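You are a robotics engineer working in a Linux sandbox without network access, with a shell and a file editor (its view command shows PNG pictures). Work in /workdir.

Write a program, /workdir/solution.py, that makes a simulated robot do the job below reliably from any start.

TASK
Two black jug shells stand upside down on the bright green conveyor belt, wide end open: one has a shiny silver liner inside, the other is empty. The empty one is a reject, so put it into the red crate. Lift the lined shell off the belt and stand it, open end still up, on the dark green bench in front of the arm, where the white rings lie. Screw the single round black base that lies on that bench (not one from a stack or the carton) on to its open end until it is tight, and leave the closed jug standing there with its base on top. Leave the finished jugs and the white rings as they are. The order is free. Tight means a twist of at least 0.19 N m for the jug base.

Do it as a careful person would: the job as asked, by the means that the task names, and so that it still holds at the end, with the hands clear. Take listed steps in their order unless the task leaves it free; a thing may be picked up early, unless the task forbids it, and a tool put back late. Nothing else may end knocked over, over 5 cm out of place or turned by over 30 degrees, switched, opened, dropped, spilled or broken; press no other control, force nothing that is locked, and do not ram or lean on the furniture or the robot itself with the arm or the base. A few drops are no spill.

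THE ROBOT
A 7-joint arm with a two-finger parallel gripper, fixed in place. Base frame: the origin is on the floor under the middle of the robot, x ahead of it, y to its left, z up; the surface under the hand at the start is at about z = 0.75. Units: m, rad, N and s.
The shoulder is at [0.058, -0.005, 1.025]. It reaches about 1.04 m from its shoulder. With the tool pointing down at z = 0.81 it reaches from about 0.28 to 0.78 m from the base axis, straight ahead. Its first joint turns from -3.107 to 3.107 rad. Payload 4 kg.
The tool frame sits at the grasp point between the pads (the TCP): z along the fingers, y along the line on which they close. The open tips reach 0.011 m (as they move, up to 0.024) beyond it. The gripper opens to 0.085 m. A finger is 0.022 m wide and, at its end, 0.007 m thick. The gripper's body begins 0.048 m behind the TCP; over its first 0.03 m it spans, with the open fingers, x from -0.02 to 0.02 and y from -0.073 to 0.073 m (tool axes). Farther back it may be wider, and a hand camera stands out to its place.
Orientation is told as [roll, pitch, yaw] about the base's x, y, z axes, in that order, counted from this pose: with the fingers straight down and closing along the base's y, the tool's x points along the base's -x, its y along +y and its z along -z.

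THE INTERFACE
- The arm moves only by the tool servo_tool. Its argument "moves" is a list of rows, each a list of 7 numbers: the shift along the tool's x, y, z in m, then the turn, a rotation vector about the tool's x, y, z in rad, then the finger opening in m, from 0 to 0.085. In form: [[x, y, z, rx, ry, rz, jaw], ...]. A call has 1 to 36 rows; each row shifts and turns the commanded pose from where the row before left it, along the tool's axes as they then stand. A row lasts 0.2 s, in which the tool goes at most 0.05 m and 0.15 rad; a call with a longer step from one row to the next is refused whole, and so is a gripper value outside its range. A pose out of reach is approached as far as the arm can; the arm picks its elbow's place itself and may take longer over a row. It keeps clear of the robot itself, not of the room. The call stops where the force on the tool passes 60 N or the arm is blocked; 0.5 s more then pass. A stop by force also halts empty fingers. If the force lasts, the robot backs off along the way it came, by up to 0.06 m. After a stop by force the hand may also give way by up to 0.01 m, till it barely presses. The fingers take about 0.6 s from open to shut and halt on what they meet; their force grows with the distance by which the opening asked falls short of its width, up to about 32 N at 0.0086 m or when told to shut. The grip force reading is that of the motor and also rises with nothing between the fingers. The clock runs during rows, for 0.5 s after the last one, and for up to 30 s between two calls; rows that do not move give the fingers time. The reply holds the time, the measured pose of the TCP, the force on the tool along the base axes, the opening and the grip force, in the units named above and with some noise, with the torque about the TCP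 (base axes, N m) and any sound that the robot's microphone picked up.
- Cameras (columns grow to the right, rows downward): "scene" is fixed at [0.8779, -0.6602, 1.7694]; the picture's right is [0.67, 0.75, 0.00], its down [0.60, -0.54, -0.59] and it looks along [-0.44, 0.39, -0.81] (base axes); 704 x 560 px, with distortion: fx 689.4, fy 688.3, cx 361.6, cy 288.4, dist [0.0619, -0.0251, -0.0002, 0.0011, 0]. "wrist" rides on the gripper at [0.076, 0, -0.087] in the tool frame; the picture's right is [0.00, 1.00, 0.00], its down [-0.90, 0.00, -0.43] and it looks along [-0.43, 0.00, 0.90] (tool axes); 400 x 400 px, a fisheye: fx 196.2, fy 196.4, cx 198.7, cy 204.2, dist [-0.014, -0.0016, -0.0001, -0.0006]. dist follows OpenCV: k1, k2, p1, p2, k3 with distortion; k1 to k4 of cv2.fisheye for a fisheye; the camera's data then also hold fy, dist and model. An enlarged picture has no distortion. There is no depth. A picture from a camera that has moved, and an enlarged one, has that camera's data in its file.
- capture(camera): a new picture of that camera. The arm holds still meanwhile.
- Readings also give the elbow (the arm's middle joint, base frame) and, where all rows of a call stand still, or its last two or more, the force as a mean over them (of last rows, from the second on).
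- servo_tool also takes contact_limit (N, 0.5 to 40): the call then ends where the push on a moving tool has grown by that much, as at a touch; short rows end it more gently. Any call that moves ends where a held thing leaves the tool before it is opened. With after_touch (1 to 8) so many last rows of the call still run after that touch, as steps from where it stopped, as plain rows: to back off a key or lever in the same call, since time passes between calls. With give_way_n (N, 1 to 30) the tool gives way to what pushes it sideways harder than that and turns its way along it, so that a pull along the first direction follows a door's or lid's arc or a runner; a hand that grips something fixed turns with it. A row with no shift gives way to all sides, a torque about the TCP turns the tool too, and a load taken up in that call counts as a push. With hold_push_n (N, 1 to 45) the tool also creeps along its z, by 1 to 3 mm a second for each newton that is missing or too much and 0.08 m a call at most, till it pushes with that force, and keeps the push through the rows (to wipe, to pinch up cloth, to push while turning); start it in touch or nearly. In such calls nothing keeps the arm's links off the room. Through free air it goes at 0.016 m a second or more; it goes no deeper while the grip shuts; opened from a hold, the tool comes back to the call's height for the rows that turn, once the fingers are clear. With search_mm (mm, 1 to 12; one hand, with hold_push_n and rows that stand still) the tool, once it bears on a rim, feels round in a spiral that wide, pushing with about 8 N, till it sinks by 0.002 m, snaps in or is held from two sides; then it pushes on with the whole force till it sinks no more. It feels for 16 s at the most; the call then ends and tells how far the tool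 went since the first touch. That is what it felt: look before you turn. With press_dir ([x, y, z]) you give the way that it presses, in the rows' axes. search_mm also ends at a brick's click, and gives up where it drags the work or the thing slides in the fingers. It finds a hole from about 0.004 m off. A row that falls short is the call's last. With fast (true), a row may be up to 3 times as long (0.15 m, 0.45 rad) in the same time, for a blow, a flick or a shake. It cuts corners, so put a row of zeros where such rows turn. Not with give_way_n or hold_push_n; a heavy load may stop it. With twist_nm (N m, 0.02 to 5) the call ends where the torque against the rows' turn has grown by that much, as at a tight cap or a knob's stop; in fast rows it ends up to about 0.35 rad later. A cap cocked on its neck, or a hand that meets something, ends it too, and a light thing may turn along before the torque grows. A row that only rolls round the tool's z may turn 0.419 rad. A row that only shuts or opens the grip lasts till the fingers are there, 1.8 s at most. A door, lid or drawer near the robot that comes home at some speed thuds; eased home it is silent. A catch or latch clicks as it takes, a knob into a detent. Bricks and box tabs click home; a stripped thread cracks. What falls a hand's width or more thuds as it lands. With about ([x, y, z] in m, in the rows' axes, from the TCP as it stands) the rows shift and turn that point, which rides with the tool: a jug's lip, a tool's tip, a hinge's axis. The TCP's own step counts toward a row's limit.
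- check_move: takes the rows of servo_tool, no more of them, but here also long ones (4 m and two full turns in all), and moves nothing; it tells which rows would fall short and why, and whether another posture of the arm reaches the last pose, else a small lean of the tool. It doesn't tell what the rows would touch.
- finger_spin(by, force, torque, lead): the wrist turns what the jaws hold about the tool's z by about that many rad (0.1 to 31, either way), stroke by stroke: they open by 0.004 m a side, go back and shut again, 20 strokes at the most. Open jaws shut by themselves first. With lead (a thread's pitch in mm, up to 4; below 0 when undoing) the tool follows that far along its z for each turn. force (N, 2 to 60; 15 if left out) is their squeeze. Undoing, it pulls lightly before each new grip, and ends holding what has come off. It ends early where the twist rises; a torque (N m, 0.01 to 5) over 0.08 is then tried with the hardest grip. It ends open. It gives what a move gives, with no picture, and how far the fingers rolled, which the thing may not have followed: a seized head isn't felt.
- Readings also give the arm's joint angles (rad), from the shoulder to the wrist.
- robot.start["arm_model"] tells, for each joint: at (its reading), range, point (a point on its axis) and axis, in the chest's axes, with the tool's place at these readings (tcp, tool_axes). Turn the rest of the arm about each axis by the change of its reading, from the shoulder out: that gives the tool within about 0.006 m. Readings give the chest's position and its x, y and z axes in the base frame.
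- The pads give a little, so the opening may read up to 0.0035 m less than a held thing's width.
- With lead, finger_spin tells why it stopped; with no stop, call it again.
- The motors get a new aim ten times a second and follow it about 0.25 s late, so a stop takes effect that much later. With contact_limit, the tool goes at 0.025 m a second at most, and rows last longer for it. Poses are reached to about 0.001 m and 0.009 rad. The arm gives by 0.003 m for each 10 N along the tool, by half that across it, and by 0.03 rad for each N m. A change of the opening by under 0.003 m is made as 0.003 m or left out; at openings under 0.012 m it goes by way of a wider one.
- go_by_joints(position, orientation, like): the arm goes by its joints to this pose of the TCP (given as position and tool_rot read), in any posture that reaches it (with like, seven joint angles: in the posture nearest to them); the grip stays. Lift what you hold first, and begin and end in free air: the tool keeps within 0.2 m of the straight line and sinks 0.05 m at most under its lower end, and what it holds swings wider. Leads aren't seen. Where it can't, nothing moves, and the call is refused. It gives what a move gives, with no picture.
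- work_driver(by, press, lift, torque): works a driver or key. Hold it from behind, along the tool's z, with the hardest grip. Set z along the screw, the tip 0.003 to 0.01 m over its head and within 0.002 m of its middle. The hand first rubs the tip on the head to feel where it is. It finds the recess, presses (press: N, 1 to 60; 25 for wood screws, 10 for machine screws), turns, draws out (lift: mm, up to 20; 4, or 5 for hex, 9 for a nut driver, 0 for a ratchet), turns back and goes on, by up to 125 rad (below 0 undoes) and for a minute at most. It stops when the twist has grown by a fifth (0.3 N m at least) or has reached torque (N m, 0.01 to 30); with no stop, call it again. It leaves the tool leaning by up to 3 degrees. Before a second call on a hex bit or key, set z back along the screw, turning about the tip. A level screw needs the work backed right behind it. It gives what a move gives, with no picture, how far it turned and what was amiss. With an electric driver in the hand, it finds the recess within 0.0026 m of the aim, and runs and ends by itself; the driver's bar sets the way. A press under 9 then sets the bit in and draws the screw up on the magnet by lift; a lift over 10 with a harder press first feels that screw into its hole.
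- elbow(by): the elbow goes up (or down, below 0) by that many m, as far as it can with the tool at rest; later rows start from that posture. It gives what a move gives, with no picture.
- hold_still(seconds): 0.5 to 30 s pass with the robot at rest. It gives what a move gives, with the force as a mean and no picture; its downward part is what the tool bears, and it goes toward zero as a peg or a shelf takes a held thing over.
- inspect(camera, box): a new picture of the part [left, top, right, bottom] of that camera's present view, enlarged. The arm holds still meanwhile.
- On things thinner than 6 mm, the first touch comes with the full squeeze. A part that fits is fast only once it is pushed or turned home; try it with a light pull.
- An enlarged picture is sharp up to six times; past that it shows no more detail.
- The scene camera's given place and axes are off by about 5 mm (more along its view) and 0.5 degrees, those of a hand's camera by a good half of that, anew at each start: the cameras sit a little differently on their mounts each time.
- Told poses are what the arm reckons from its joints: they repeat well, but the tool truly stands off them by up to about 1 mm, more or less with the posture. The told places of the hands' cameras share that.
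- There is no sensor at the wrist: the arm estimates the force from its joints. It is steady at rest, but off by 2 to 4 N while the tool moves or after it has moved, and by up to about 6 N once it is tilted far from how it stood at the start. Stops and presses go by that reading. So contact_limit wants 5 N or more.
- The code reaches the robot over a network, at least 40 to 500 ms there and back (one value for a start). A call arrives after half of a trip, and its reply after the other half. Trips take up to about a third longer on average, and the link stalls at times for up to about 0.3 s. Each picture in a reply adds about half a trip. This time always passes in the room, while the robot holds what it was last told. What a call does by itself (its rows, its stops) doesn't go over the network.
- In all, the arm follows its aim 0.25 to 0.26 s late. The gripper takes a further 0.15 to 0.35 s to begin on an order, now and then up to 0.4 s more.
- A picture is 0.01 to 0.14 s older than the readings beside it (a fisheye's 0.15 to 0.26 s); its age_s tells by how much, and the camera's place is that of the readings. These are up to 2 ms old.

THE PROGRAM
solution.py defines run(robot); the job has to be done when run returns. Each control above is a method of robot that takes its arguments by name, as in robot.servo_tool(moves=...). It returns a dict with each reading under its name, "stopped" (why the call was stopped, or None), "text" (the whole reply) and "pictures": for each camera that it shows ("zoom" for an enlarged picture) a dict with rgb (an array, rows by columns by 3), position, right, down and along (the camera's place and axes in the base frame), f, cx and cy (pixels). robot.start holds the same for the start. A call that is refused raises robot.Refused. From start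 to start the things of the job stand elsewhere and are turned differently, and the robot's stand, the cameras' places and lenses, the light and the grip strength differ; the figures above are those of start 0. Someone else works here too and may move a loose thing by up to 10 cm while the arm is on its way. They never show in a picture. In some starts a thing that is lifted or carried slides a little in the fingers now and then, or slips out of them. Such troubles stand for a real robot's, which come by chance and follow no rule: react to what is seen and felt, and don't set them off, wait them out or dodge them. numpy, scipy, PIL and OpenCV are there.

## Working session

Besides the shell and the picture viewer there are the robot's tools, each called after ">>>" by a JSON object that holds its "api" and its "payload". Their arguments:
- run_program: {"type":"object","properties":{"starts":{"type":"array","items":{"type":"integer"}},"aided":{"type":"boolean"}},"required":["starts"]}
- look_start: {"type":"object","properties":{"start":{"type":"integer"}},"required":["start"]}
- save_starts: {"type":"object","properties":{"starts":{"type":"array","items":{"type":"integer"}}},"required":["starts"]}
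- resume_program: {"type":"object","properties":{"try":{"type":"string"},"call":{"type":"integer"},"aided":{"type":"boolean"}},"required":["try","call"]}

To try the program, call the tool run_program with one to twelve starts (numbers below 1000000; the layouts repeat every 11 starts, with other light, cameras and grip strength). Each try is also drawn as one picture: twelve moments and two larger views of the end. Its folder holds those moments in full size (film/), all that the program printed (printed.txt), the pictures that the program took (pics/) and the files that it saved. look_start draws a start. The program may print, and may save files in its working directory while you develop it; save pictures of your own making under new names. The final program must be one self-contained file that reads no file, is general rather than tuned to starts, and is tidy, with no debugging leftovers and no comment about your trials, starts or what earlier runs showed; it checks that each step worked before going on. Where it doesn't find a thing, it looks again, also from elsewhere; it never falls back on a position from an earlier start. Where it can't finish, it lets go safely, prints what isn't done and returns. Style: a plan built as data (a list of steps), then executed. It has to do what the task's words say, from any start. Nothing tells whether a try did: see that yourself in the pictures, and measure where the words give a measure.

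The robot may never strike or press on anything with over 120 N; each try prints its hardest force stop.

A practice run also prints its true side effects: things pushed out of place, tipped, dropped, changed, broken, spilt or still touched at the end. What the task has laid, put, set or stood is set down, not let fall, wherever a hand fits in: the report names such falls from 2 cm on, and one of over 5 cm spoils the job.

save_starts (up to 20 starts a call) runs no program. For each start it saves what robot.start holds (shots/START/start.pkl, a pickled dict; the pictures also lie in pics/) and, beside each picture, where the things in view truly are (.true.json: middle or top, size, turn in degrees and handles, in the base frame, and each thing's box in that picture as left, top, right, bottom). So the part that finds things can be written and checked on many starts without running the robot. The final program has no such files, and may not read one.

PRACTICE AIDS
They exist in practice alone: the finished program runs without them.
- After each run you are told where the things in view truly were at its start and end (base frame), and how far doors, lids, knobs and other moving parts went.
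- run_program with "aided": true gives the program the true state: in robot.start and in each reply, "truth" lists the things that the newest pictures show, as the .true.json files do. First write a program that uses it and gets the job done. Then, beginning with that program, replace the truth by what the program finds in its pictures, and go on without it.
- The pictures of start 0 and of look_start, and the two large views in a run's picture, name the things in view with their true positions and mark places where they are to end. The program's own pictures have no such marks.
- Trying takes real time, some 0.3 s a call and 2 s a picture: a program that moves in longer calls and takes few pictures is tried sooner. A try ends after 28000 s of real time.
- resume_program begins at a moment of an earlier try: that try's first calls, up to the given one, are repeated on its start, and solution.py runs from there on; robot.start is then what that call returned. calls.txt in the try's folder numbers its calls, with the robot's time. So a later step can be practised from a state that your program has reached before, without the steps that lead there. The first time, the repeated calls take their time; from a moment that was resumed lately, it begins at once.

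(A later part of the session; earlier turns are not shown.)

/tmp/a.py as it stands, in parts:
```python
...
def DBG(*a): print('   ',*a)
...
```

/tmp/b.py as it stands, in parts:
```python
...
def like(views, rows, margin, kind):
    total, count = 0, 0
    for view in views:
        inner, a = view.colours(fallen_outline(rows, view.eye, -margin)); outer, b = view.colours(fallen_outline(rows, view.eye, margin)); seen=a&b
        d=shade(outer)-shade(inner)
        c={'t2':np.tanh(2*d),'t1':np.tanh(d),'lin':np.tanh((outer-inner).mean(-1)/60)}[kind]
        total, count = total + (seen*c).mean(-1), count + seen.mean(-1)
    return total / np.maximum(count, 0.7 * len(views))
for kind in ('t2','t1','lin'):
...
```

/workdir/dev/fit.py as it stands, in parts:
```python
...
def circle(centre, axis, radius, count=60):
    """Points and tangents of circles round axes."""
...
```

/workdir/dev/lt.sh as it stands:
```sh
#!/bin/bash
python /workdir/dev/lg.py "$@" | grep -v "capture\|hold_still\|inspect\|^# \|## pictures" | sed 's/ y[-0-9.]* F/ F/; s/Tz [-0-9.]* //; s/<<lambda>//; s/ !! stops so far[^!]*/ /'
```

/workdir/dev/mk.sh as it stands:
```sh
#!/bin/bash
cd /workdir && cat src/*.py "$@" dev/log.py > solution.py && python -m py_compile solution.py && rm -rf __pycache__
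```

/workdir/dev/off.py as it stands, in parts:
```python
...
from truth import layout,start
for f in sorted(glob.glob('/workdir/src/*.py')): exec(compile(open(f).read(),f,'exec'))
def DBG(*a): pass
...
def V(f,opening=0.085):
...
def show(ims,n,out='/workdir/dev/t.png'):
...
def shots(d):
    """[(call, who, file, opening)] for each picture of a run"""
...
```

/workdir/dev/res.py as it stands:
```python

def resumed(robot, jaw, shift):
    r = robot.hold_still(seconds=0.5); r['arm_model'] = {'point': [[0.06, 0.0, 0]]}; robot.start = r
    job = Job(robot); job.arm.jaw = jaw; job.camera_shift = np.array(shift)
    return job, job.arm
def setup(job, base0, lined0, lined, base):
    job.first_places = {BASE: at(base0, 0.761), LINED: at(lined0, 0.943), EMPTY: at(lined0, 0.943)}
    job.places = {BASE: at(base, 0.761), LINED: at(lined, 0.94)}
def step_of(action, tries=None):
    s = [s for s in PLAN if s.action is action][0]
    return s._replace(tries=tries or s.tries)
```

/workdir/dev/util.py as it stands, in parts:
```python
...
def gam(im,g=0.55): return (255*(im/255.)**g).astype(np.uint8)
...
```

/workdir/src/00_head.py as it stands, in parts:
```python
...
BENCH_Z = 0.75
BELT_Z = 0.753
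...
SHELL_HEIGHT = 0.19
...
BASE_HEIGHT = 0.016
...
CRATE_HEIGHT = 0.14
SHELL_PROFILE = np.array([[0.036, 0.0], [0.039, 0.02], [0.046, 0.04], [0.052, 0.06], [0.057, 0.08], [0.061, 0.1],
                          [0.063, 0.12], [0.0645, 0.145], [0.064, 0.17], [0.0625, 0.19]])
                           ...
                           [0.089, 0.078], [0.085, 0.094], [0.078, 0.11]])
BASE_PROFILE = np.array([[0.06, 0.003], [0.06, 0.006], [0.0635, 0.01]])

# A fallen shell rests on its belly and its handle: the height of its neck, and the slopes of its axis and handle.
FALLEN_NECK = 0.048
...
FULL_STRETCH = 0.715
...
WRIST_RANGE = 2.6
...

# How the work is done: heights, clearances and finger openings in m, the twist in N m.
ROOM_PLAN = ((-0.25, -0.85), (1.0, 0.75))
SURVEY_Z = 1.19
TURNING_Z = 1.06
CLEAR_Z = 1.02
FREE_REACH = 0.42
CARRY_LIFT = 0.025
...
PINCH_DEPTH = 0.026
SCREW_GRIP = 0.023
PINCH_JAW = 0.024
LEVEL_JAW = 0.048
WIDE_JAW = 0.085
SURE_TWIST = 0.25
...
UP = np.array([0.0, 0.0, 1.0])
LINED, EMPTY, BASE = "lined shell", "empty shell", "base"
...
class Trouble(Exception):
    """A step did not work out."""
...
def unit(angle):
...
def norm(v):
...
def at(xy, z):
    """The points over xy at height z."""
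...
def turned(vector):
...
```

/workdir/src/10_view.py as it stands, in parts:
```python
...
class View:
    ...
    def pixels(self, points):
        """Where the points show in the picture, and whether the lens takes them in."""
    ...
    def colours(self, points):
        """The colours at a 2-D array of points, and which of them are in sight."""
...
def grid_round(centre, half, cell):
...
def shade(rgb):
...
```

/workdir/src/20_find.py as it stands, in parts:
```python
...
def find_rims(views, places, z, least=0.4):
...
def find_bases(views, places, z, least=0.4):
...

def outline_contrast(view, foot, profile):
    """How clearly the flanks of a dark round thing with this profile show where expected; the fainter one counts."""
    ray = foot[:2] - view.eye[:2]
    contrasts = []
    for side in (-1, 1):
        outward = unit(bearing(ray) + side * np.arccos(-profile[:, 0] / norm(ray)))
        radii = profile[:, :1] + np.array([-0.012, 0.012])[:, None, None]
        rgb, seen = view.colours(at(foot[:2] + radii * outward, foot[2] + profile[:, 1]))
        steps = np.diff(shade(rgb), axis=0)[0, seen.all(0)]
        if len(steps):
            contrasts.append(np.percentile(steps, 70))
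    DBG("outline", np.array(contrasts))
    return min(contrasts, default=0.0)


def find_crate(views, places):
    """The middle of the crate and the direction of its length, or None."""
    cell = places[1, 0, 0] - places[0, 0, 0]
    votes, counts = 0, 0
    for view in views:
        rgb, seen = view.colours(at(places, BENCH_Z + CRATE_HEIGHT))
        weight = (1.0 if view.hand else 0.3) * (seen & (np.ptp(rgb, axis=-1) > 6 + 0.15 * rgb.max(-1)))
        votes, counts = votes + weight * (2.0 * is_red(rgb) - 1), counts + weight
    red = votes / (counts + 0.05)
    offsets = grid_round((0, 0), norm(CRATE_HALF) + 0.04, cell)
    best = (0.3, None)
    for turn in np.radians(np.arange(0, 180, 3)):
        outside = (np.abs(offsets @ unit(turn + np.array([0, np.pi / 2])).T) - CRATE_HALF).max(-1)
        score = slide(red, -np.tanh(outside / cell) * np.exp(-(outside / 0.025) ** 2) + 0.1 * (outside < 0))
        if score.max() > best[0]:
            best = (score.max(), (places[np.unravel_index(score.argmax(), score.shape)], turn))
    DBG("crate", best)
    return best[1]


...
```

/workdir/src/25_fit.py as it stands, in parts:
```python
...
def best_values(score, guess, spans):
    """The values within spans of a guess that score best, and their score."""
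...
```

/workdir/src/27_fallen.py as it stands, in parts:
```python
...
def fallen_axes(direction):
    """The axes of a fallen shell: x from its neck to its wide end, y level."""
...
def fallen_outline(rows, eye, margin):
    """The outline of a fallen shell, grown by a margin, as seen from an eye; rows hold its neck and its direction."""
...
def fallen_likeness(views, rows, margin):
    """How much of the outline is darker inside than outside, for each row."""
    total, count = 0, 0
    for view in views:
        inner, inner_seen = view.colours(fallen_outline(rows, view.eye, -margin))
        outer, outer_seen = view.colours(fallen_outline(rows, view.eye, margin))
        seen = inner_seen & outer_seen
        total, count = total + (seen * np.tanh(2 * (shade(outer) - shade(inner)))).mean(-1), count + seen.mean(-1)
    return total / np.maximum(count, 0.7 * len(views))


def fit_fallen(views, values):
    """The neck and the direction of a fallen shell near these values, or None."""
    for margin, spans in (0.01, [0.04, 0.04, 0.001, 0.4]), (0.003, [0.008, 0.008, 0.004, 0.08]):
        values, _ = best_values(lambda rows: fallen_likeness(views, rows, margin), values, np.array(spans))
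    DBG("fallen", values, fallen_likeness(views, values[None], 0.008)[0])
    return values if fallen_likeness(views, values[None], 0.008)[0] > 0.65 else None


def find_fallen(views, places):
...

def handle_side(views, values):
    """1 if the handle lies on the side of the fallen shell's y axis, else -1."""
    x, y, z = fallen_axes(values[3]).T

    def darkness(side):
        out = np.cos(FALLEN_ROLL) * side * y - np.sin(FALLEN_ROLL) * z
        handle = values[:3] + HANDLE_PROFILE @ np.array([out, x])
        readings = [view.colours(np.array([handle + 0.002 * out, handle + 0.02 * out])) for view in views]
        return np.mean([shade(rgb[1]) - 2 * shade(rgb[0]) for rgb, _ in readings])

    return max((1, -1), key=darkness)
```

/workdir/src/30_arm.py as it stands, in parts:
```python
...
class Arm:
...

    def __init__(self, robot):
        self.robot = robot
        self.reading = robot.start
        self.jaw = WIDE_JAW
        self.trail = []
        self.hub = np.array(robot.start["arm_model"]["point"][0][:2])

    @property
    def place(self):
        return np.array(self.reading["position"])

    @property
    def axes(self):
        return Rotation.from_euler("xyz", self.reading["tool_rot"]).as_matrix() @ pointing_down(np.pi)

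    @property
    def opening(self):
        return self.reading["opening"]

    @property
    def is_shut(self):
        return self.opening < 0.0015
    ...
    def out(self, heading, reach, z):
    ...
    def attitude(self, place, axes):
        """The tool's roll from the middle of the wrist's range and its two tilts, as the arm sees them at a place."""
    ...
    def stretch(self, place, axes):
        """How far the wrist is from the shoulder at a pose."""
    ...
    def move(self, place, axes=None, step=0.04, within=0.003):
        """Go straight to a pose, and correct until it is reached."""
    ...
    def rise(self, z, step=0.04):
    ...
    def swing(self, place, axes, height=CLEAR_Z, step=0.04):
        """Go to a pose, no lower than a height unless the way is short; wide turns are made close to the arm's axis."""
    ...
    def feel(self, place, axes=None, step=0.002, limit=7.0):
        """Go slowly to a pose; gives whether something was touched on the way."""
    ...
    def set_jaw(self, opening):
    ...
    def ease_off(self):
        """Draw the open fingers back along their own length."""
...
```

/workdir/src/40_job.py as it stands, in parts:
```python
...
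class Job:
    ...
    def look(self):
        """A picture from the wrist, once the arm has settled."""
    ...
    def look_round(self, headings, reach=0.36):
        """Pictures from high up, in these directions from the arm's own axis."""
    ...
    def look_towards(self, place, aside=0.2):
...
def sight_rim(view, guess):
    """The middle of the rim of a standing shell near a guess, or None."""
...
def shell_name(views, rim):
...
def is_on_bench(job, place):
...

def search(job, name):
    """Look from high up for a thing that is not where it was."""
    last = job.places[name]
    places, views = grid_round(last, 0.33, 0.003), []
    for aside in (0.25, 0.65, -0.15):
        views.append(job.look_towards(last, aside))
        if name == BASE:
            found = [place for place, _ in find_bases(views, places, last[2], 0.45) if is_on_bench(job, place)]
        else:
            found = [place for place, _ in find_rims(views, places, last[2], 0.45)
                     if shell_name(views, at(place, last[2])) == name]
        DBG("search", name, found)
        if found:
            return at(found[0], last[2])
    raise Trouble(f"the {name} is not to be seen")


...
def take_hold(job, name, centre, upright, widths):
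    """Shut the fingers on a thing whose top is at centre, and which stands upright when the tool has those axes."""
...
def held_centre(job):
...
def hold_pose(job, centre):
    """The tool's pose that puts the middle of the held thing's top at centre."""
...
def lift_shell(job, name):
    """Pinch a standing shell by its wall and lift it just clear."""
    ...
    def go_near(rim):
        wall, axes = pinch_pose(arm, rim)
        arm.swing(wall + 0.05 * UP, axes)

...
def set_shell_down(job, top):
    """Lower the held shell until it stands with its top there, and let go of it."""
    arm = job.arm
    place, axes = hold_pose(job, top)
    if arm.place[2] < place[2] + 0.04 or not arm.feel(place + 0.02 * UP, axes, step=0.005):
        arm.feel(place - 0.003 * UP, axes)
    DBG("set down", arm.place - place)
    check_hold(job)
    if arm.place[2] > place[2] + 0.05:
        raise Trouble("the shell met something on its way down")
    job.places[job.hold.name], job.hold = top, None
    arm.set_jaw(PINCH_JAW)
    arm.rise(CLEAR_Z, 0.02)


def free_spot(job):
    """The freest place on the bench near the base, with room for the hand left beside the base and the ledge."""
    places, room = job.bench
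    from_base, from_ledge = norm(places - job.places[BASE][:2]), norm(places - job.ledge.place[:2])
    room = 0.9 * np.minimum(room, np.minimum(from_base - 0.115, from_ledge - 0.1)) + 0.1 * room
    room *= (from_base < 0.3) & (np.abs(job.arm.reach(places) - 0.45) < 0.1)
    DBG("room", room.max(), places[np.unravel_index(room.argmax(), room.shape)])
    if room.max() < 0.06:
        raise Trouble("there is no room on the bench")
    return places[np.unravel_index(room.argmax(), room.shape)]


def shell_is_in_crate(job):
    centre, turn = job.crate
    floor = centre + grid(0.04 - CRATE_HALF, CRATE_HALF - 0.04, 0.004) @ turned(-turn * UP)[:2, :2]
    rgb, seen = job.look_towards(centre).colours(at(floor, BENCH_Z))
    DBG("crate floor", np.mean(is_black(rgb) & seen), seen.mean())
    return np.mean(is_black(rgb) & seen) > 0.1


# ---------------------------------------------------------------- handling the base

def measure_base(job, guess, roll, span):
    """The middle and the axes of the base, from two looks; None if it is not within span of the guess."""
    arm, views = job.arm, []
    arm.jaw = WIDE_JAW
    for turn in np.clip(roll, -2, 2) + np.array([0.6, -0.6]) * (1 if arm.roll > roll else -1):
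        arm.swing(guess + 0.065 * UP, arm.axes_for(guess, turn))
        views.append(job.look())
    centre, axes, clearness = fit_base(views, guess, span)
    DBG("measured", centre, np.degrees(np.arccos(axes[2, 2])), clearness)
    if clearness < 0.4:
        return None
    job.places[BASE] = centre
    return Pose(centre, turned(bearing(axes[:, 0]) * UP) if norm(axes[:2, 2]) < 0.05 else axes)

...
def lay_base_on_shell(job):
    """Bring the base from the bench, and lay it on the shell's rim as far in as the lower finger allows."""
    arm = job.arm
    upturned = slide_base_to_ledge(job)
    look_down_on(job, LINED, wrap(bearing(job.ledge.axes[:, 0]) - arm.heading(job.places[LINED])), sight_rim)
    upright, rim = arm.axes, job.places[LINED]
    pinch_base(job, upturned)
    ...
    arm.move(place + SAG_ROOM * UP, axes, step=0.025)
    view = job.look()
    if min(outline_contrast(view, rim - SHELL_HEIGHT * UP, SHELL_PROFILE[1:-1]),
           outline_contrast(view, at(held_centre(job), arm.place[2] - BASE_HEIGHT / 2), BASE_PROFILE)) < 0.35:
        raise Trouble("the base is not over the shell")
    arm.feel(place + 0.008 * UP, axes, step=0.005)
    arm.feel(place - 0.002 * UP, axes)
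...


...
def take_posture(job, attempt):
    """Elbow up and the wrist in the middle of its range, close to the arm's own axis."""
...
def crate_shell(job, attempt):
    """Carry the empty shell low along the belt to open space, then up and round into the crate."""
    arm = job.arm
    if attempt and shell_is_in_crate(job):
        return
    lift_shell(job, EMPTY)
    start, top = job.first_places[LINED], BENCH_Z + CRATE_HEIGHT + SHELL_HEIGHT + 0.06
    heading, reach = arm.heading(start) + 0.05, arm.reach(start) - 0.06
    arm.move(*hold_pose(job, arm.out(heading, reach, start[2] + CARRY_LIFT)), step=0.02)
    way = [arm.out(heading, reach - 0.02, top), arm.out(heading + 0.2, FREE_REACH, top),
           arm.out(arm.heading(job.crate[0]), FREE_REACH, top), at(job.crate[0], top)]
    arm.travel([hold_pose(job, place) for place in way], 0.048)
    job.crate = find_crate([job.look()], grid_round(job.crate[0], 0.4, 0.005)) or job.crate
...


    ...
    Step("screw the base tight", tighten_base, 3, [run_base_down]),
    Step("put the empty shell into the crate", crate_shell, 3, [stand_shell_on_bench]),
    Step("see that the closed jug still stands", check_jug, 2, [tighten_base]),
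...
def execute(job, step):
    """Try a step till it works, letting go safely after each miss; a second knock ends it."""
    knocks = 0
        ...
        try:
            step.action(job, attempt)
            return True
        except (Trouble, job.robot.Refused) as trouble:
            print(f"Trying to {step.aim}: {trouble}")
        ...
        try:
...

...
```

```bash
cd /workdir && cp -r src dev/old/src_f && python - <<'P'
import re
def sub(f,a,b):
    s=open(f).read(); assert s.count(a)==1,(f,a,s.count(a)); open(f,'w').write(s.replace(a,b))
J='src/40_job.py'
# 1 outline check
sub(J,'''    view = job.look()
    if min(outline_contrast(view, rim - SHELL_HEIGHT * UP, SHELL_PROFILE[1:-1]),
           outline_contrast(view, at(held_centre(job), arm.place[2] - BASE_HEIGHT / 2), BASE_PROFILE)) < 0.35:
        raise Trouble("the base is not over the shell")
''','''    seen = sight_rim(job.look(), rim)
    DBG("under", seen, rim)
    if seen is None or norm(seen - rim) > 0.015:
        raise Trouble("the lined shell is not where it was")
''')
s=open('src/20_find.py').read(); a=s.index('def outline_contrast'); b=s.index('def find_crate'); open('src/20_find.py','w').write(s[:a]+s[b:])
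sub('src/00_head.py','BASE_PROFILE = np.array([[0.06, 0.003], [0.06, 0.006], [0.0635, 0.01]])\n','')
# 2 look along the hand
sub(J,'arm.swing(wall + 0.05 * UP, axes)','arm.swing(wall + 0.05 * axes[:, 2] / axes[2, 2] - 0.015 * axes[:, 0], axes)')
# 3 search
sub(J,'''def search(job, name):
    """Look from high up for a thing that is not where it was."""
    last = job.places[name]
    places, views = grid_round(last, 0.33, 0.003), []
    for aside in (0.25, 0.65, -0.15):
        views.append(job.look_towards(last, aside))
        if name == BASE:
            found = [place for place, _ in find_bases(views, places, last[2], 0.45) if is_on_bench(job, place)]
        else:
            found = [place for place, _ in find_rims(views, places, last[2], 0.45)
                     if shell_name(views, at(place, last[2])) == name]
        DBG("search", name, found)
        if found:
            return at(found[0], last[2])
    raise Trouble(f"the {name} is not to be seen")
''','''def candidates(job, name, views):
    """Where the views show the loose base or a standing shell of that name, round the place where it was last."""
    last = job.places[name]
    places, z = grid_round(last, 0.33, 0.003), last[2]
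    if name == BASE:
        return [at(place, z) for place, _ in find_bases(views, places, z, 0.45) if is_on_bench(job, place)]
    rims = [at(place, z) for place, _ in find_rims(views, places, z, 0.45)]
    return [rim for rim in rims
            if shell_name(views, rim) == name and (name == LINED or norm(rim - job.places[LINED]) > 0.11)]


def search(job, name):
    """Look from high up for a thing that is not where it was."""
    views = []
    for aside in (0.25, 0.65, -0.15):
        views.append(job.look_towards(job.places[name], aside))
        found = candidates(job, name, views)
        DBG("search", name, found)
        if found:
            return found[0]
    raise Trouble(f"the {name} is not to be seen")
''')
# 4 posture
sub('src/30_arm.py','''    @property
    def roll(self):''','''    @property
    def is_twisted(self):
        """Whether the upper arm has wound round its own length, which takes the first joint near its limit."""
        return abs(self.reading["joint angles"][2]) > 1.5

    @property
    def roll(self):''')
sub(J,'''        try:
            step.action(job, attempt)
''','''        try:
            if step.needs and job.arm.is_twisted:
                take_posture(job, 0)
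            step.action(job, attempt)
''')
# 5 fallen
sub(J,'''    job.places[job.hold.name], job.hold = top, None
    arm.set_jaw(PINCH_JAW)
    arm.rise(CLEAR_Z, 0.02)
''','''    job.places[job.hold.name], job.hold = top, None
    arm.set_jaw(PINCH_JAW if arm.opening < PINCH_JAW else WIDE_JAW)
    arm.ease_off()
    arm.rise(CLEAR_Z, 0.02)


def fetch_standing_shell(job):
    """Carry the empty shell low along the belt to open space; gives the way up from there."""
    arm, start = job.arm, job.first_places[LINED]
    heading, reach = arm.heading(start) + 0.05, arm.reach(start) - 0.06
    lift_shell(job, EMPTY)
    arm.move(*hold_pose(job, arm.out(heading, reach, start[2] + CARRY_LIFT)), step=0.02)
    return [arm.out(heading, reach - 0.02, OVER_CRATE_Z), arm.out(heading + 0.2, FREE_REACH, OVER_CRATE_Z)]


def look_for_fallen_shell(job):
    """How the empty shell lies and on which side its handle is; None if it is not seen to have fallen."""
    last = job.places[EMPTY]
    job.arm.jaw = WIDE_JAW
    views = job.look_round(job.arm.heading(last) + np.array([-0.15, 0.15, 0.45]), FREE_REACH)
    for rim in candidates(job, EMPTY, views):
        job.places[EMPTY] = rim
        return None
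    fallen = find_fallen(views, grid_round(last, 0.33, 0.015))
    return None if fallen is None else (fallen, handle_side(views, fallen))


def neck_pose(arm, fallen, side):
    """Where to take a fallen shell by its neck, with the fingers between its spout and its handle."""
    x, y, z = fallen_axes(fallen[3]).T
    grip, down = fallen[:3] + NECK_GRIP * x, side * np.sin(NECK_LEAN) * y - np.cos(NECK_LEAN) * z
    axes = np.column_stack([x, np.cross(down, x), down])
    if arm.stretch(grip, axes) > FULL_STRETCH:
        raise Trouble("the fallen shell is out of reach")
    return grip, axes if abs(arm.attitude(grip, axes)[0]) < WRIST_RANGE else axes @ turned(np.pi * UP)


def fetch_fallen_shell(job, fallen, side):
    """Lift the fallen empty shell by its neck, and turn it along the crate in open space; gives the way on."""
    arm, views = job.arm, []
    for back in (0.12, 0.07):
        grip, axes = neck_pose(arm, fallen, side)
        arm.swing(grip - back * axes[:, 2], axes)
        views.append(job.look())
        fallen = fit_fallen(views, fallen)
        if fallen is None:
            raise Trouble("the fallen shell cannot be pinned down")
    grip, axes = neck_pose(arm, fallen, side)
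    middle = at(fallen[:2] + SHELL_HEIGHT / 2 * unit(fallen[3]), BELT_Z + SHELL_HEIGHT)
    arm.move(grip - 0.05 * axes[:, 2], axes, step=0.01, within=0.001)
    arm.feel(grip, axes, step=0.003)
    DBG("neck", (arm.place - grip) @ axes)
    take_hold(job, EMPTY, middle, axes, (0.065, WIDE_JAW))
    top = arm.out(arm.heading(job.first_places[LINED]), FREE_REACH, OVER_CRATE_Z + 0.1)
    arm.swing(*hold_pose(job, top), TURNING_Z, 0.02)
    options = [turned((job.crate[1] - fallen[3] + flip) * UP) @ axes for flip in (0.0, np.pi)]
    axes = max(options, key=lambda option: option[:2, 2] @ unit(arm.heading(job.crate[0])))
    job.hold = job.hold._replace(attitude=arm.attitude(job.crate[0], axes))
    arm.swing(*hold_pose(job, top), TURNING_Z)
    return [top]
''')
sub(J,'''    """Carry the empty shell low along the belt to open space, then up and round into the crate."""
    arm = job.arm
    if attempt and shell_is_in_crate(job):
        return
    lift_shell(job, EMPTY)
    start, top = job.first_places[LINED], BENCH_Z + CRATE_HEIGHT + SHELL_HEIGHT + 0.06
    heading, reach = arm.heading(start) + 0.05, arm.reach(start) - 0.06
    arm.move(*hold_pose(job, arm.out(heading, reach, start[2] + CARRY_LIFT)), step=0.02)
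    way = [arm.out(heading, reach - 0.02, top), arm.out(heading + 0.2, FREE_REACH, top),
           arm.out(arm.heading(job.crate[0]), FREE_REACH, top), at(job.crate[0], top)]
''','''    """Carry the empty shell up and round into the crate; after a miss, see first whether it has fallen."""
    arm = job.arm
    if attempt and shell_is_in_crate(job):
        return
    fallen = look_for_fallen_shell(job) if attempt else None
    way = fetch_fallen_shell(job, *fallen) if fallen else fetch_standing_shell(job)
    top = way[-1][2]
    way += [arm.out(arm.heading(job.crate[0]), FREE_REACH, top), at(job.crate[0], top)]
''')
sub(J,'crate_shell, 3, [stand','crate_shell, 6, [stand')
H='src/00_head.py'
sub(H,'TURNING_Z = 1.06\n','OVER_CRATE_Z = 1.14\nTURNING_Z = 1.06\n')
sub(H,'SCREW_GRIP = 0.023\n','SCREW_GRIP = 0.023\nNECK_GRIP = 0.01\nNECK_LEAN = 0.45\n')
sub(H,'heights, clearances and finger openings in m, the twist in N m.','heights, clearances and finger openings in m, the lean in rad, the twist in N m.')
F='src/27_fallen.py'
sub(F,'np.tanh(2 * (shade(outer) - shade(inner)))','np.tanh((outer - inner).mean(-1) / 60)')
sub(F,'(0.003, [0.008','(0.002, [0.008')
sub(F,'0.7 * len(views)','0.65 * len(views)')
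P
cat /tmp/b.py | head -40
cat > dev/x.py <<'P'

def run(robot):
    job, arm = resumed(robot, 0.0, [-0.0026, 0.0002, 0.0004])
    setup(job, [0.1,-0.5], [0.534,-0.484], [0.246,-0.407], [0.246,-0.407])
    job.crate = (np.array([0.565,-0.008]), np.radians(60)); job.places[EMPTY] = at([0.51,-0.405], 0.943)
    arm.set_jaw(0.024); arm.ease_off()
    s = step_of(crate_shell, 3)
    print(execute(job, s._replace(action=lambda job, attempt: crate_shell(job, attempt + 1))))
P
dev/mk.sh dev/res.py dev/x.py; dev/lt.sh 039_start149 170 177 | cut -c1-200
```

```text
exec(open('/tmp/a.py').read().split("for v in views_of(sorted")[0])
ref=np.array([0.565,-0.442,0.801,-0.807]); F=fallen_axes(ref[3])
vs=views_of(sorted(glob.glob('/workdir/runs/041_start149/pics/*wrist.png'))[:3]+sorted(glob.glob('/workdir/runs/042_start149/pics/*wrist.png'))[:1],sh)
def like(views, rows, margin, kind):
    total, count = 0, 0
    for view in views:
        inner, a = view.colours(fallen_outline(rows, view.eye, -margin)); outer, b = view.colours(fallen_outline(rows, view.eye, margin)); seen=a&b
        d=shade(outer)-shade(inner)
        c={'t2':np.tanh(2*d),'t1':np.tanh(d),'lin':np.tanh((outer-inner).mean(-1)/60)}[kind]
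        total, count = total + (seen*c).mean(-1), count + seen.mean(-1)
    return total / np.maximum(count, 0.7 * len(views))
for kind in ('t2','t1','lin'):
  for last in (0.002,0.001):
    out=[]
    for v in vs:
        values=np.array([0.575,-0.435,0.801,-0.6])
        for margin, spans in (0.01, [0.04, 0.04, 0.001, 0.4]), (last, [0.008, 0.008, 0.004, 0.08]):
            values, s = best_values(lambda rows: like([v], rows, margin,kind), values, np.array(spans))
        side=np.cross(F[:,0],v.eye-ref[:3]); side/=norm(side); e=values[:3]-ref[:3]
        out.append((np.round(1000*np.array([e@F[:,0],e@side,e@np.cross(side,F[:,0])]),1).tolist(),round(float(like([v],values[None],0.008,kind)[0]),2)))
    print(kind,last,out)
170 crate_shell [15] t266.9 [0.4512,-0.3894,1.0975] F[-0.6,-1.5,0.0] o 0.0 16.2 !! stopped in row 4: the held thing left the tool
174 set_jaw [2] t269.6 [0.4512,-0.3894,1.0976] F[-0.8,-1.7,-0.3] o 0.024 0.1
175 ease_off [8] t271.8 [0.451,-0.3889,1.1381] F[0.6,-1.6,-0.3] o 0.024 0.1
176 swing [20] t276.4 [0.4136,0.0642,1.1895] F[0.5,-1.5,-1.2] o 0.024 0.0
```

>>> {"api": "resume_program", "payload": {"try": "039_start149", "call": 175}}

```text
start 149: the program ran to its end; ended at 387 s after 90 calls; force stops 0; side effects: none; picture: runs/045_start149/film.png
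truly, at the start (base frame, m): empty jug shell middle [0.68, -0.346, 0.848], turned -135.0 degrees; reject crate middle [0.565, -0.008, 0.82], turned 60.0 degrees; jug shell middle [0.534, -0.484, 0.848], turned 15.0 degrees; near bench top [0.218, -0.359, 0.75], turned -135.0 degrees; silicone seal ring middle [0.23, -0.252, 0.752], turned -135.0 degrees; silicone seal ring middle [0.293, -0.672, 0.925], turned 23.0 degrees
truly, at the end (base frame, m): empty jug shell middle [0.643, -0.501, 0.805], turned -141.0 degrees; reject crate middle [0.565, -0.008, 0.82], turned 60.0 degrees; jug shell middle [0.258, -0.397, 0.845], turned -142.0 degrees; jug base middle [0.246, -0.407, 0.938], turned -164.0 degrees; pressure screw middle [0.246, -0.407, 0.938], turned to 0.0 degrees (shut 0.0, open 900.0)
truly, parts that move: pressure screw turns from 0 (shut) to 900 (open) degrees: 0 at the start, 0 to 0 on the way, 0 at the end
Trying to put the empty shell into the crate: the empty shell is not to be seen
Trying to put the empty shell into the crate: the empty shell is not to be seen
Trying to put the empty shell into the crate: the empty shell is not to be seen
False
```

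```bash
cd /workdir && grep "## fallen" runs/045_start149/log.txt; cat > /tmp/c.py <<'P'
exec(open('/workdir/dev/off.py').read())
S=shots('045_start149')
ref=np.array([0.565,-0.442,0.801,-0.807])
ims=[];vs=[]
for c,w,f,o in S[1:4]:
    v=V(f,o); v.eye+=v.hand[0]@np.array([-0.0026, 0.0002, 0.0004]); vs.append(v)
    P=fallen_outline(ref[None],v.eye,0)
    u,vv,_=v.pixels(P); _,seen=v.colours(P)
    im=np.ascontiguousarray(v.rgb.astype(np.uint8))
    for a,b,s in zip(u[0],vv[0],seen[0]): cv2.circle(im,(int(a),int(b)),1,(255,0,0) if s else (0,0,255),-1)
    ims.append(im); print(c,seen.mean(),[fallen_likeness([v],ref[None],m) for m in (0.018,0.008,0.003)])
show(ims,3)
def DBG(*a): print(*a)
t=time.time()
for v in vs: find_fallen([v],grid_round([0.51,-0.405],0.33,0.015))
print(time.time()-t)
P
python /tmp/c.py
```

```text
## fallen [0.5651, -0.4446, 0.798, 5.4818] 0.6438
## fallen [0.5656, -0.4455, 0.7971, 5.4874] 0.6466
## fallen [0.5649, -0.4453, 0.7977, 5.4866] 0.6473
9 0.625 [array([0.6937]), array([0.5147]), array([0.4866])]
12 1.0 [array([0.7432]), array([0.6834]), array([0.6113])]
15 1.0 [array([0.7178]), array([0.6776]), array([0.4735])]
fallen [ 0.5718 -0.4116  0.7992  5.2992] 0.618446946144104
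fallen [ 0.5661 -0.4443  0.798   5.4745] 0.706061840057373
fallen [ 0.7632 -0.6337  0.8023  2.4352] 0.6522522568702698
2.3726260662078857
```

View /workdir/dev/t.png

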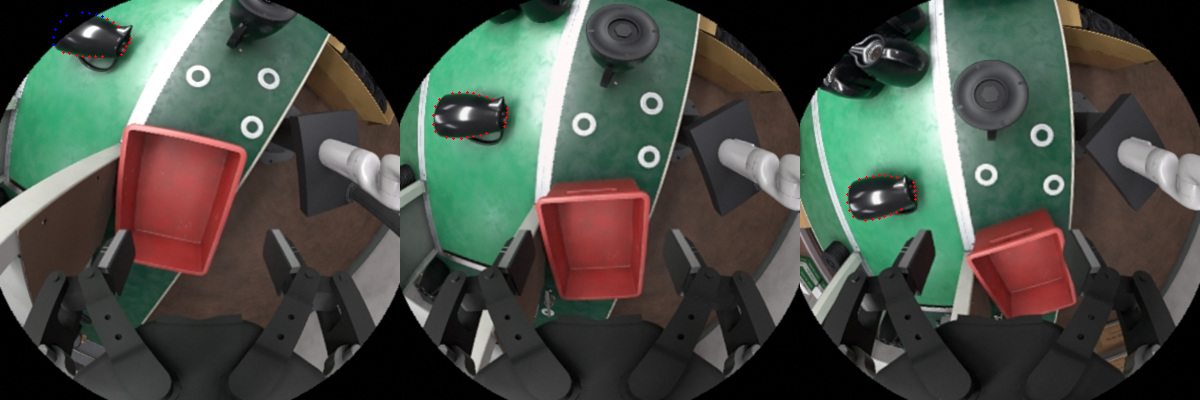

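```bash
cd /workdir && cat > /tmp/c.py <<'P'
exec(open('/workdir/dev/off.py').read())
S=shots('045_start149')
vs=[]
for c,w,f,o in S[1:4]:
    v=V(f,o); v.eye+=v.hand[0]@np.array([-0.0026, 0.0002, 0.0004]); vs.append(v)
def DBG(*a): print('  ',*a)
def green(rgb): return (rgb[...,1]-0.7*rgb[...,0]-0.3*rgb[...,2])
for kind in ('t2','lin30','g'):
    def fallen_likeness(views, rows, margin):
        total, count = 0, 0
        for view in views:
            inner, a = view.colours(fallen_outline(rows, view.eye, -margin)); outer, b = view.colours(fallen_outline(rows, view.eye, margin)); seen=a&b
            c={'t2':lambda:np.tanh(2*(shade(outer)-shade(inner))),'lin30':lambda:np.tanh((outer-inner).mean(-1)/30),'g':lambda:np.tanh((outer-inner)[...,1]/50)}[kind]()
            total, count = total + (seen*c).mean(-1), count + seen.mean(-1)
        return total / np.maximum(count, 0.65 * len(views))
    print(kind)
    find_fallen(vs,grid_round([0.51,-0.405],0.33,0.015))
    find_fallen(vs[1:],grid_round([0.51,-0.405],0.33,0.015))
    find_fallen(vs[1:],grid_round([0.3,-0.6],0.15,0.015))
    find_fallen(vs[1:],grid_round([0.76,-0.63],0.03,0.015))
P
python /tmp/c.py
```

```text
t2
   fallen [ 0.5658 -0.4458  0.7964  5.4845] 0.7454876672653925
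   fallen [ 0.5651 -0.4448  0.798   5.4814] 0.7864882946014404
   fallen [ 0.403  -0.7369  0.8054  2.4353] 0.5831874067133124
   fallen [ 0.7669 -0.6346  0.7995  2.4436] 0.6576964855194092
lin30
   fallen [ 0.5649 -0.4452  0.7976  5.4856] 0.7582074574061802
   fallen [ 0.7682 -0.6382  0.7984  2.4218] 0.6957864761352539
   fallen [ 0.3922 -0.7454  0.7979  2.325 ] 0.5428889498991124
   fallen [ 0.7683 -0.6381  0.7983  2.423 ] 0.6973289251327515
g
   fallen [ 0.565  -0.4448  0.798   5.4831] 0.7934102557954335
   fallen [ 0.5652 -0.4451  0.798   5.4842] 0.8420160412788391
   fallen [ 0.405  -0.7485  0.798   2.3989] 0.5434922305020419
   fallen [ 0.7681 -0.6377  0.7986  2.4223] 0.6561740636825562
```

```bash
cd /workdir && cat > dev/ed.py <<'P'
def sub(f,a,b):
    s=open(f).read(); assert s.count(a)==1,(f,a,s.count(a)); open(f,'w').write(s.replace(a,b))
H,VW,FI,FT,F,A,J=['/workdir/src/'+n for n in '00_head.py 10_view.py 20_find.py 25_fit.py 27_fallen.py 30_arm.py 40_job.py'.split()]
P
python - <<'P'
exec(open('/workdir/dev/ed.py').read())
sub(F,'np.tanh((outer - inner).mean(-1) / 60)','np.tanh((outer - inner)[..., 1] / 45)')
s=open(F).read(); a=s.index('def fit_fallen'); b=s.index('def handle_side')
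open(F,'w').write(s[:a]+'''def fit_fallen(views, guesses):
    """The neck and the direction of a fallen shell near one of the guesses, or None."""
    for margin, spans in (0.01, [0.04, 0.04, 0.001, 0.4]), (0.002, [0.008, 0.008, 0.004, 0.08]):
        guesses = np.array([best_values(lambda rows: fallen_likeness(views, rows, margin), guess, np.array(spans))[0]
                            for guess in guesses])
    scores = fallen_likeness(views, guesses, 0.008)
    DBG("fallen", guesses, scores)
    return guesses[scores.argmax()] if scores.max() > 0.63 else None


def find_fallen(views, places):
    """Search the places for a fallen shell, and fit the best match both ways round."""
    necks = at(places, BELT_Z + FALLEN_NECK).reshape(-1, 3)
    rows = [np.column_stack([necks, np.full(len(necks), turn)]) for turn in np.radians(np.arange(0, 360, 15))]
    best = np.vstack(rows)[np.hstack([fallen_likeness(views, some, 0.018) for some in rows]).argmax()]
    return fit_fallen(views, [best, best + [*SHELL_HEIGHT * unit(best[3]), 0.0, np.pi]])


'''+s[b:])
sub(J,'fit_fallen(views, fallen)','fit_fallen(views, [fallen])')
sub(J,'[-0.15, 0.15, 0.45]','[-0.25, 0.0, 0.25]')
P
dev/mk.sh dev/res.py dev/x.py
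```

```text
(no output)
```

>>> {"api": "resume_program", "payload": {"try": "039_start149", "call": 175}}

```text
start 149: the program ran to its end; ended at 348 s after 41 calls; force stops 0; side effects: none; picture: runs/046_start149/film.png
truly, at the start (base frame, m): empty jug shell middle [0.68, -0.346, 0.848], turned -135.0 degrees; reject crate middle [0.565, -0.008, 0.82], turned 60.0 degrees; jug shell middle [0.534, -0.484, 0.848], turned 15.0 degrees; near bench top [0.218, -0.359, 0.75], turned -135.0 degrees; silicone seal ring middle [0.23, -0.252, 0.752], turned -135.0 degrees; silicone seal ring middle [0.293, -0.672, 0.925], turned 23.0 degrees
truly, at the end (base frame, m): empty jug shell middle [0.602, -0.025, 0.806], turned 151.0 degrees; reject crate middle [0.565, -0.008, 0.82], turned 60.0 degrees; jug shell middle [0.258, -0.397, 0.845], turned -142.0 degrees; near bench top [0.218, -0.359, 0.75], turned -135.0 degrees
truly, parts that move: pressure screw turns from 0 (shut) to 900 (open) degrees: 0 at the start, 0 to 0 on the way, 0 at the end; emergency stop slides from 0 (shut) to 8 (open) mm: 0 at the start, 0 to 0 on the way, 0 at the end
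Trying to put the empty shell into the crate: the shell met something on its way down
True
```

```bash
cd /workdir && dev/lt.sh 046_start149 1 60 | cut -c1-200; grep -o "^[0-9]* [a-z_]*\|q\[.*\]" runs/046_start149/log.txt | paste -sd' ' | sed 's/[0-9]* look q[^ ]* [0-9]* look//g' | cut -c1-1500
```

```text
2 set_jaw [2] t274.0 [0.4509,-0.3891,1.1378] F[0.7,-1.3,0.0] o 0.024 0.1
3 ease_off [8] t276.1 [0.4509,-0.3885,1.1773] F[0.5,-1.8,0.0] o 0.024 0.0
4 swing [20] t280.8 [0.414,0.0654,1.19] F[0.4,-2.1,-0.6] o 0.024 0.0
## crate floor 0.0 1.0
7 swing [10] t285.5 [0.4325,-0.1947,1.1903] F[2.7,-0.6,1.3] o 0.0851 0.1
10 swing [5] t288.2 [0.3719,-0.2804,1.1893] F[0.9,-2.0,-0.5] o 0.0851 0.0
13 swing [5] t291.0 [0.2927,-0.3502,1.1896] F[0.9,-1.3,0.2] o 0.0851 0.1
## shine [0.246, -0.411, 0.943] 0.0
## fallen [[0.5665, -0.4429, 0.7981, 5.4716], [0.6705, -0.5782, 0.8049, 8.4261]] [0.8359, 0.5507]
16 swing [28] t300.7 [0.5255,-0.4766,0.9069] F[-1.1,-1.1,-2.6] o 0.0851 0.1
## fallen [[0.5641, -0.447, 0.7975, 5.5395]] [0.9233]
19 swing [4] t303.4 [0.5451,-0.4707,0.8601] F[-1.5,-1.7,0.0] o 0.0851 0.2
## fallen [[0.5675, -0.4408, 0.7988, 5.4737]] [0.8999]
22 move [3] t306.0 [0.5545,-0.4591,0.8455] F[-0.4,-1.3,-0.8] o 0.0851 0.0
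23 feel [17,7.0] t309.9 [0.5749,-0.4471,0.8006] F[-2.9,-0.2,1.8] o 0.0851 0.3
## neck [-0.0001, -0.0011, -0.0001]
24 set_jaw [2] t311.8 [0.5746,-0.4484,0.8006] F[-2.1,-0.4,0.6] o 0.0832 19.5
25 swing [33] t319.1 [0.3004,-0.2333,1.0943] F[-0.3,-1.9,-2.7] o 0.0816 19.6
26 swing [18] t323.3 [0.4352,-0.2784,1.0976] F[1.0,-1.1,-0.1] o 0.0788 19.9
27 crate_shell [11] t326.8 [0.6068,0.0639,1.0986] F[0.5,-0.2,-1.5] o 0.0752 18.0
## crate (0.3, None)
30 move [1] t328.8 [0.6069,0.064,1.0969] F[1.0,-1.1,-1.3] o 0.0752 17.8
31 feel [36,7.0] t336.6 [0.607,0.0646,0.9194] F[0.7,0.8,0.7] o 0.0752 17.2
32 feel [20,7.0] t337.8 [0.6074,0.0655,0.9058] F[1.9,-0.5,1.5] o 0.026 0.0 !! stopped in row 3: the held thing left the tool
## set down [0.0005, 0.0009, 0.1056]
36 set_jaw [2] t340.5 [0.6073,0.0651,0.9059] F[1.4,-0.2,1.0] o 0.024 0.0
37 ease_off [8] t342.7 [0.5937,0.0782,0.9417] F[0.5,-0.9,0.9] o 0.024 0.0
38 move [4] t344.0 [0.5943,0.0776,1.0197] F[0.4,0.0,0.7] o 0.024 0.0
39 swing [9] t346.4 [0.414,0.0667,1.1901] F[-0.3,-1.1,0.6] o 0.024 0.1
## crate floor 0.3454 1.0
1 resumed q[-0.6,0.6,0.4,0.7,-0.3,1.8,-1.0] 2 set_jaw q[-0.6,0.6,0.4,0.7,-0.3,1.8,-1.0] 3 ease_off q[-0.7,0.7,0.4,0.5,-0.3,2.0,-1.0] 4 swing q[0.2,0.1,0.1,1.3,-0.0,1.8,-1.6]  7 swing q[-0.2,0.3,0.4,1.1,-0.1,1.8,-1.5]  10 swing q[-0.4,0.3,0.5,1.1,-0.1,1.8,-1.4]  13 swing q[-0.6,0.3,0.6,1.1,-0.2,1.8,-1.4]  16 swing q[-0.9,1.0,0.2,0.9,-0.7,1.4,0.4]  19 swing q[-0.9,1.0,0.2,0.9,-0.7,1.3,0.5]  22 move q[-0.9,1.0,0.2,1.0,-0.7,1.2,0.5] 23 feel q[-0.8,1.1,0.2,1.0,-0.7,1.1,0.5] 24 set_jaw q[-0.8,1.1,0.2,1.0,-0.7,1.2,0.5] 25 swing q[-0.9,0.0,0.3,1.8,-0.5,1.4,0.5] 26 swing q[-0.3,0.2,0.1,1.6,0.4,1.2,-2.6] 27 crate_shell q[0.2,0.4,-0.2,1.3,0.5,1.3,-2.6]  30 move q[0.2,0.4,-0.2,1.3,0.5,1.3,-2.6] 31 feel q[0.2,0.6,-0.2,1.6,0.7,0.8,-2.9]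 32 feel q[0.3,0.6,-0.1,1.7,0.7,0.8,-2.9]  35 look_at_scene 36 set_jaw q[0.3,0.6,-0.1,1.7,0.7,0.8,-2.9] 37 ease_off q[0.3,0.5,-0.2,1.7,0.7,0.9,-2.9] 38 move q[0.3,0.4,-0.2,1.5,0.6,1.1,-2.7] 39 swing q[-0.1,0.1,-0.3,1.3,0.0,1.8,-1.6] 
```

View /workdir/runs/046_start149/film.png

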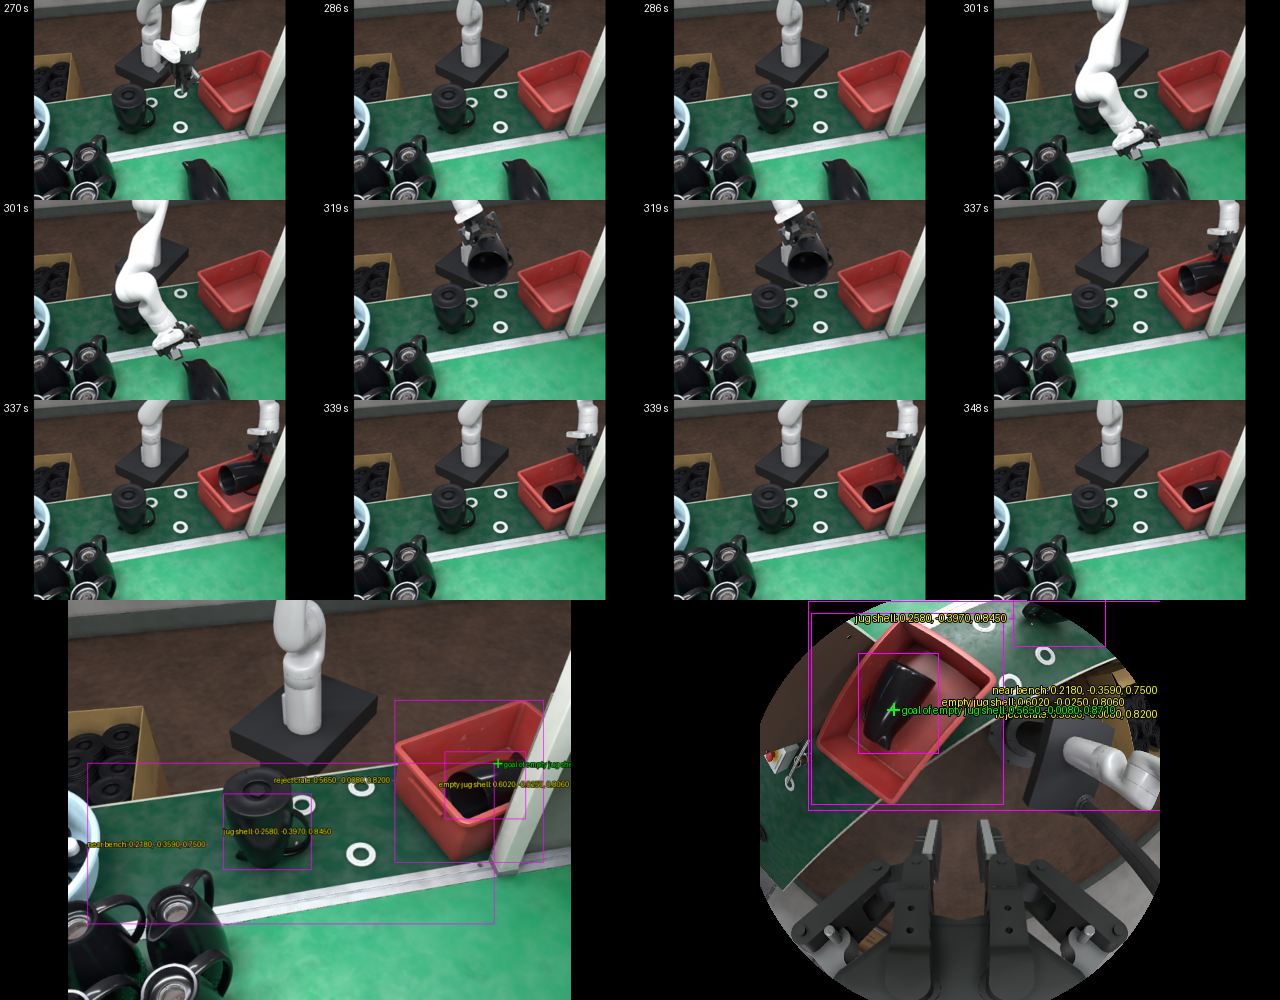

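```bash
cd /workdir && cat > /tmp/c.py <<'P'
exec(open('/workdir/dev/off.py').read())
S=shots(sys.argv[1])
ims=[gam(V(f,o).rgb.astype(np.uint8)) for c,w,f,o in S if c in map(int,sys.argv[2:])]
print([s[0] for s in S])
show(ims,min(len(ims),4))
P
cp /tmp/c.py dev/pv.py; python dev/pv.py 046_start149 18 21 29
```

```text
[6, 9, 12, 15, 18, 21, 29, 34, 35, 41]
```

View /workdir/dev/t.png

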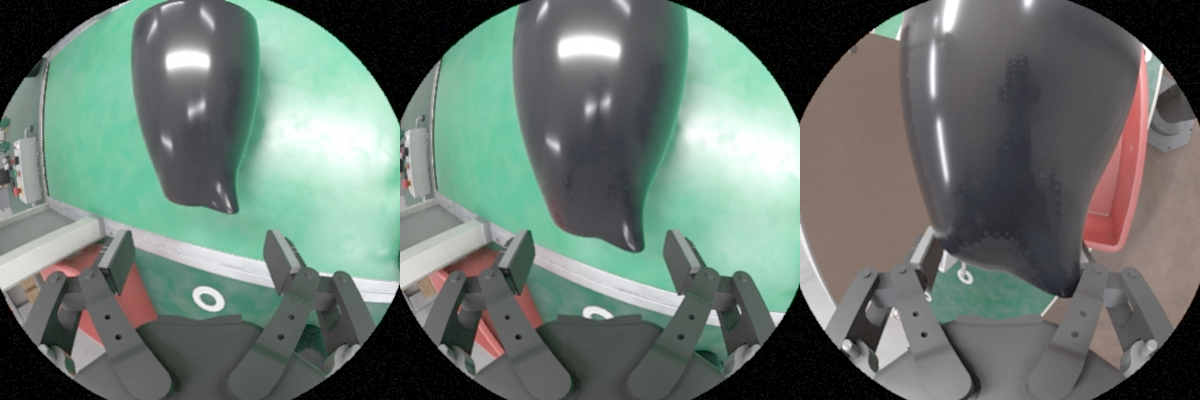

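```bash
cd /workdir && cp dev/x.py dev/x149.py && cat > dev/x.py <<'P'

def run(robot):
    global NECK_LEAN, NECK_GRIP
    job, arm = resumed(robot, 0.085, [-0.0026, 0.0002, 0.0004])
    fallen = np.array([0.5665, -0.4429, 0.7981, 5.4716])
    def tr(): return [(np.round(x['centre'],4).tolist(), x['yaw'], x['tilt']) for x in arm.reading['truth'] if x['name'].startswith('empty')]
    for NECK_LEAN, NECK_GRIP, d in [(0.45, 0.01, 0.0), (0.45, 0.012, 0.006), (0.6, 0.014, 0.004), (0.7, 0.018, 0.002), (0.55, 0.02, 0.004)]:
        views = []
        for back in (0.12, 0.07):
            grip, axes = neck_pose(arm, fallen, 1)
            arm.swing(grip - back * axes[:, 2], axes, 0.85)
            views.append(job.look())
            fallen = fit_fallen(views, [fallen])
        grip, axes = neck_pose(arm, fallen, 1)
        grip = grip + d * axes[:, 2]
        arm.move(grip - 0.05 * axes[:, 2], axes, step=0.01, within=0.001)
        t0 = tr()
        t = arm.feel(grip, axes, step=0.003)
        off = (arm.place - grip) @ axes
        t1 = tr()
        arm.set_jaw(0.0); o = [arm.opening]; t2 = tr()
        arm.rise(arm.place[2] + 0.02, 0.005); o.append(arm.opening)
        for _ in range(3):
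            arm.reading = robot.hold_still(seconds=4); o.append(arm.opening)
        print(NECK_LEAN, NECK_GRIP, d, t, np.round(off, 4), o, t0, t1, t2, tr())
        arm.feel(grip, axes)
        arm.set_jaw(0.085)
        arm.move(grip - 0.06 * axes[:, 2], axes, step=0.01)
P
dev/mk.sh dev/res.py dev/x.py
```

```text
(no output)
```

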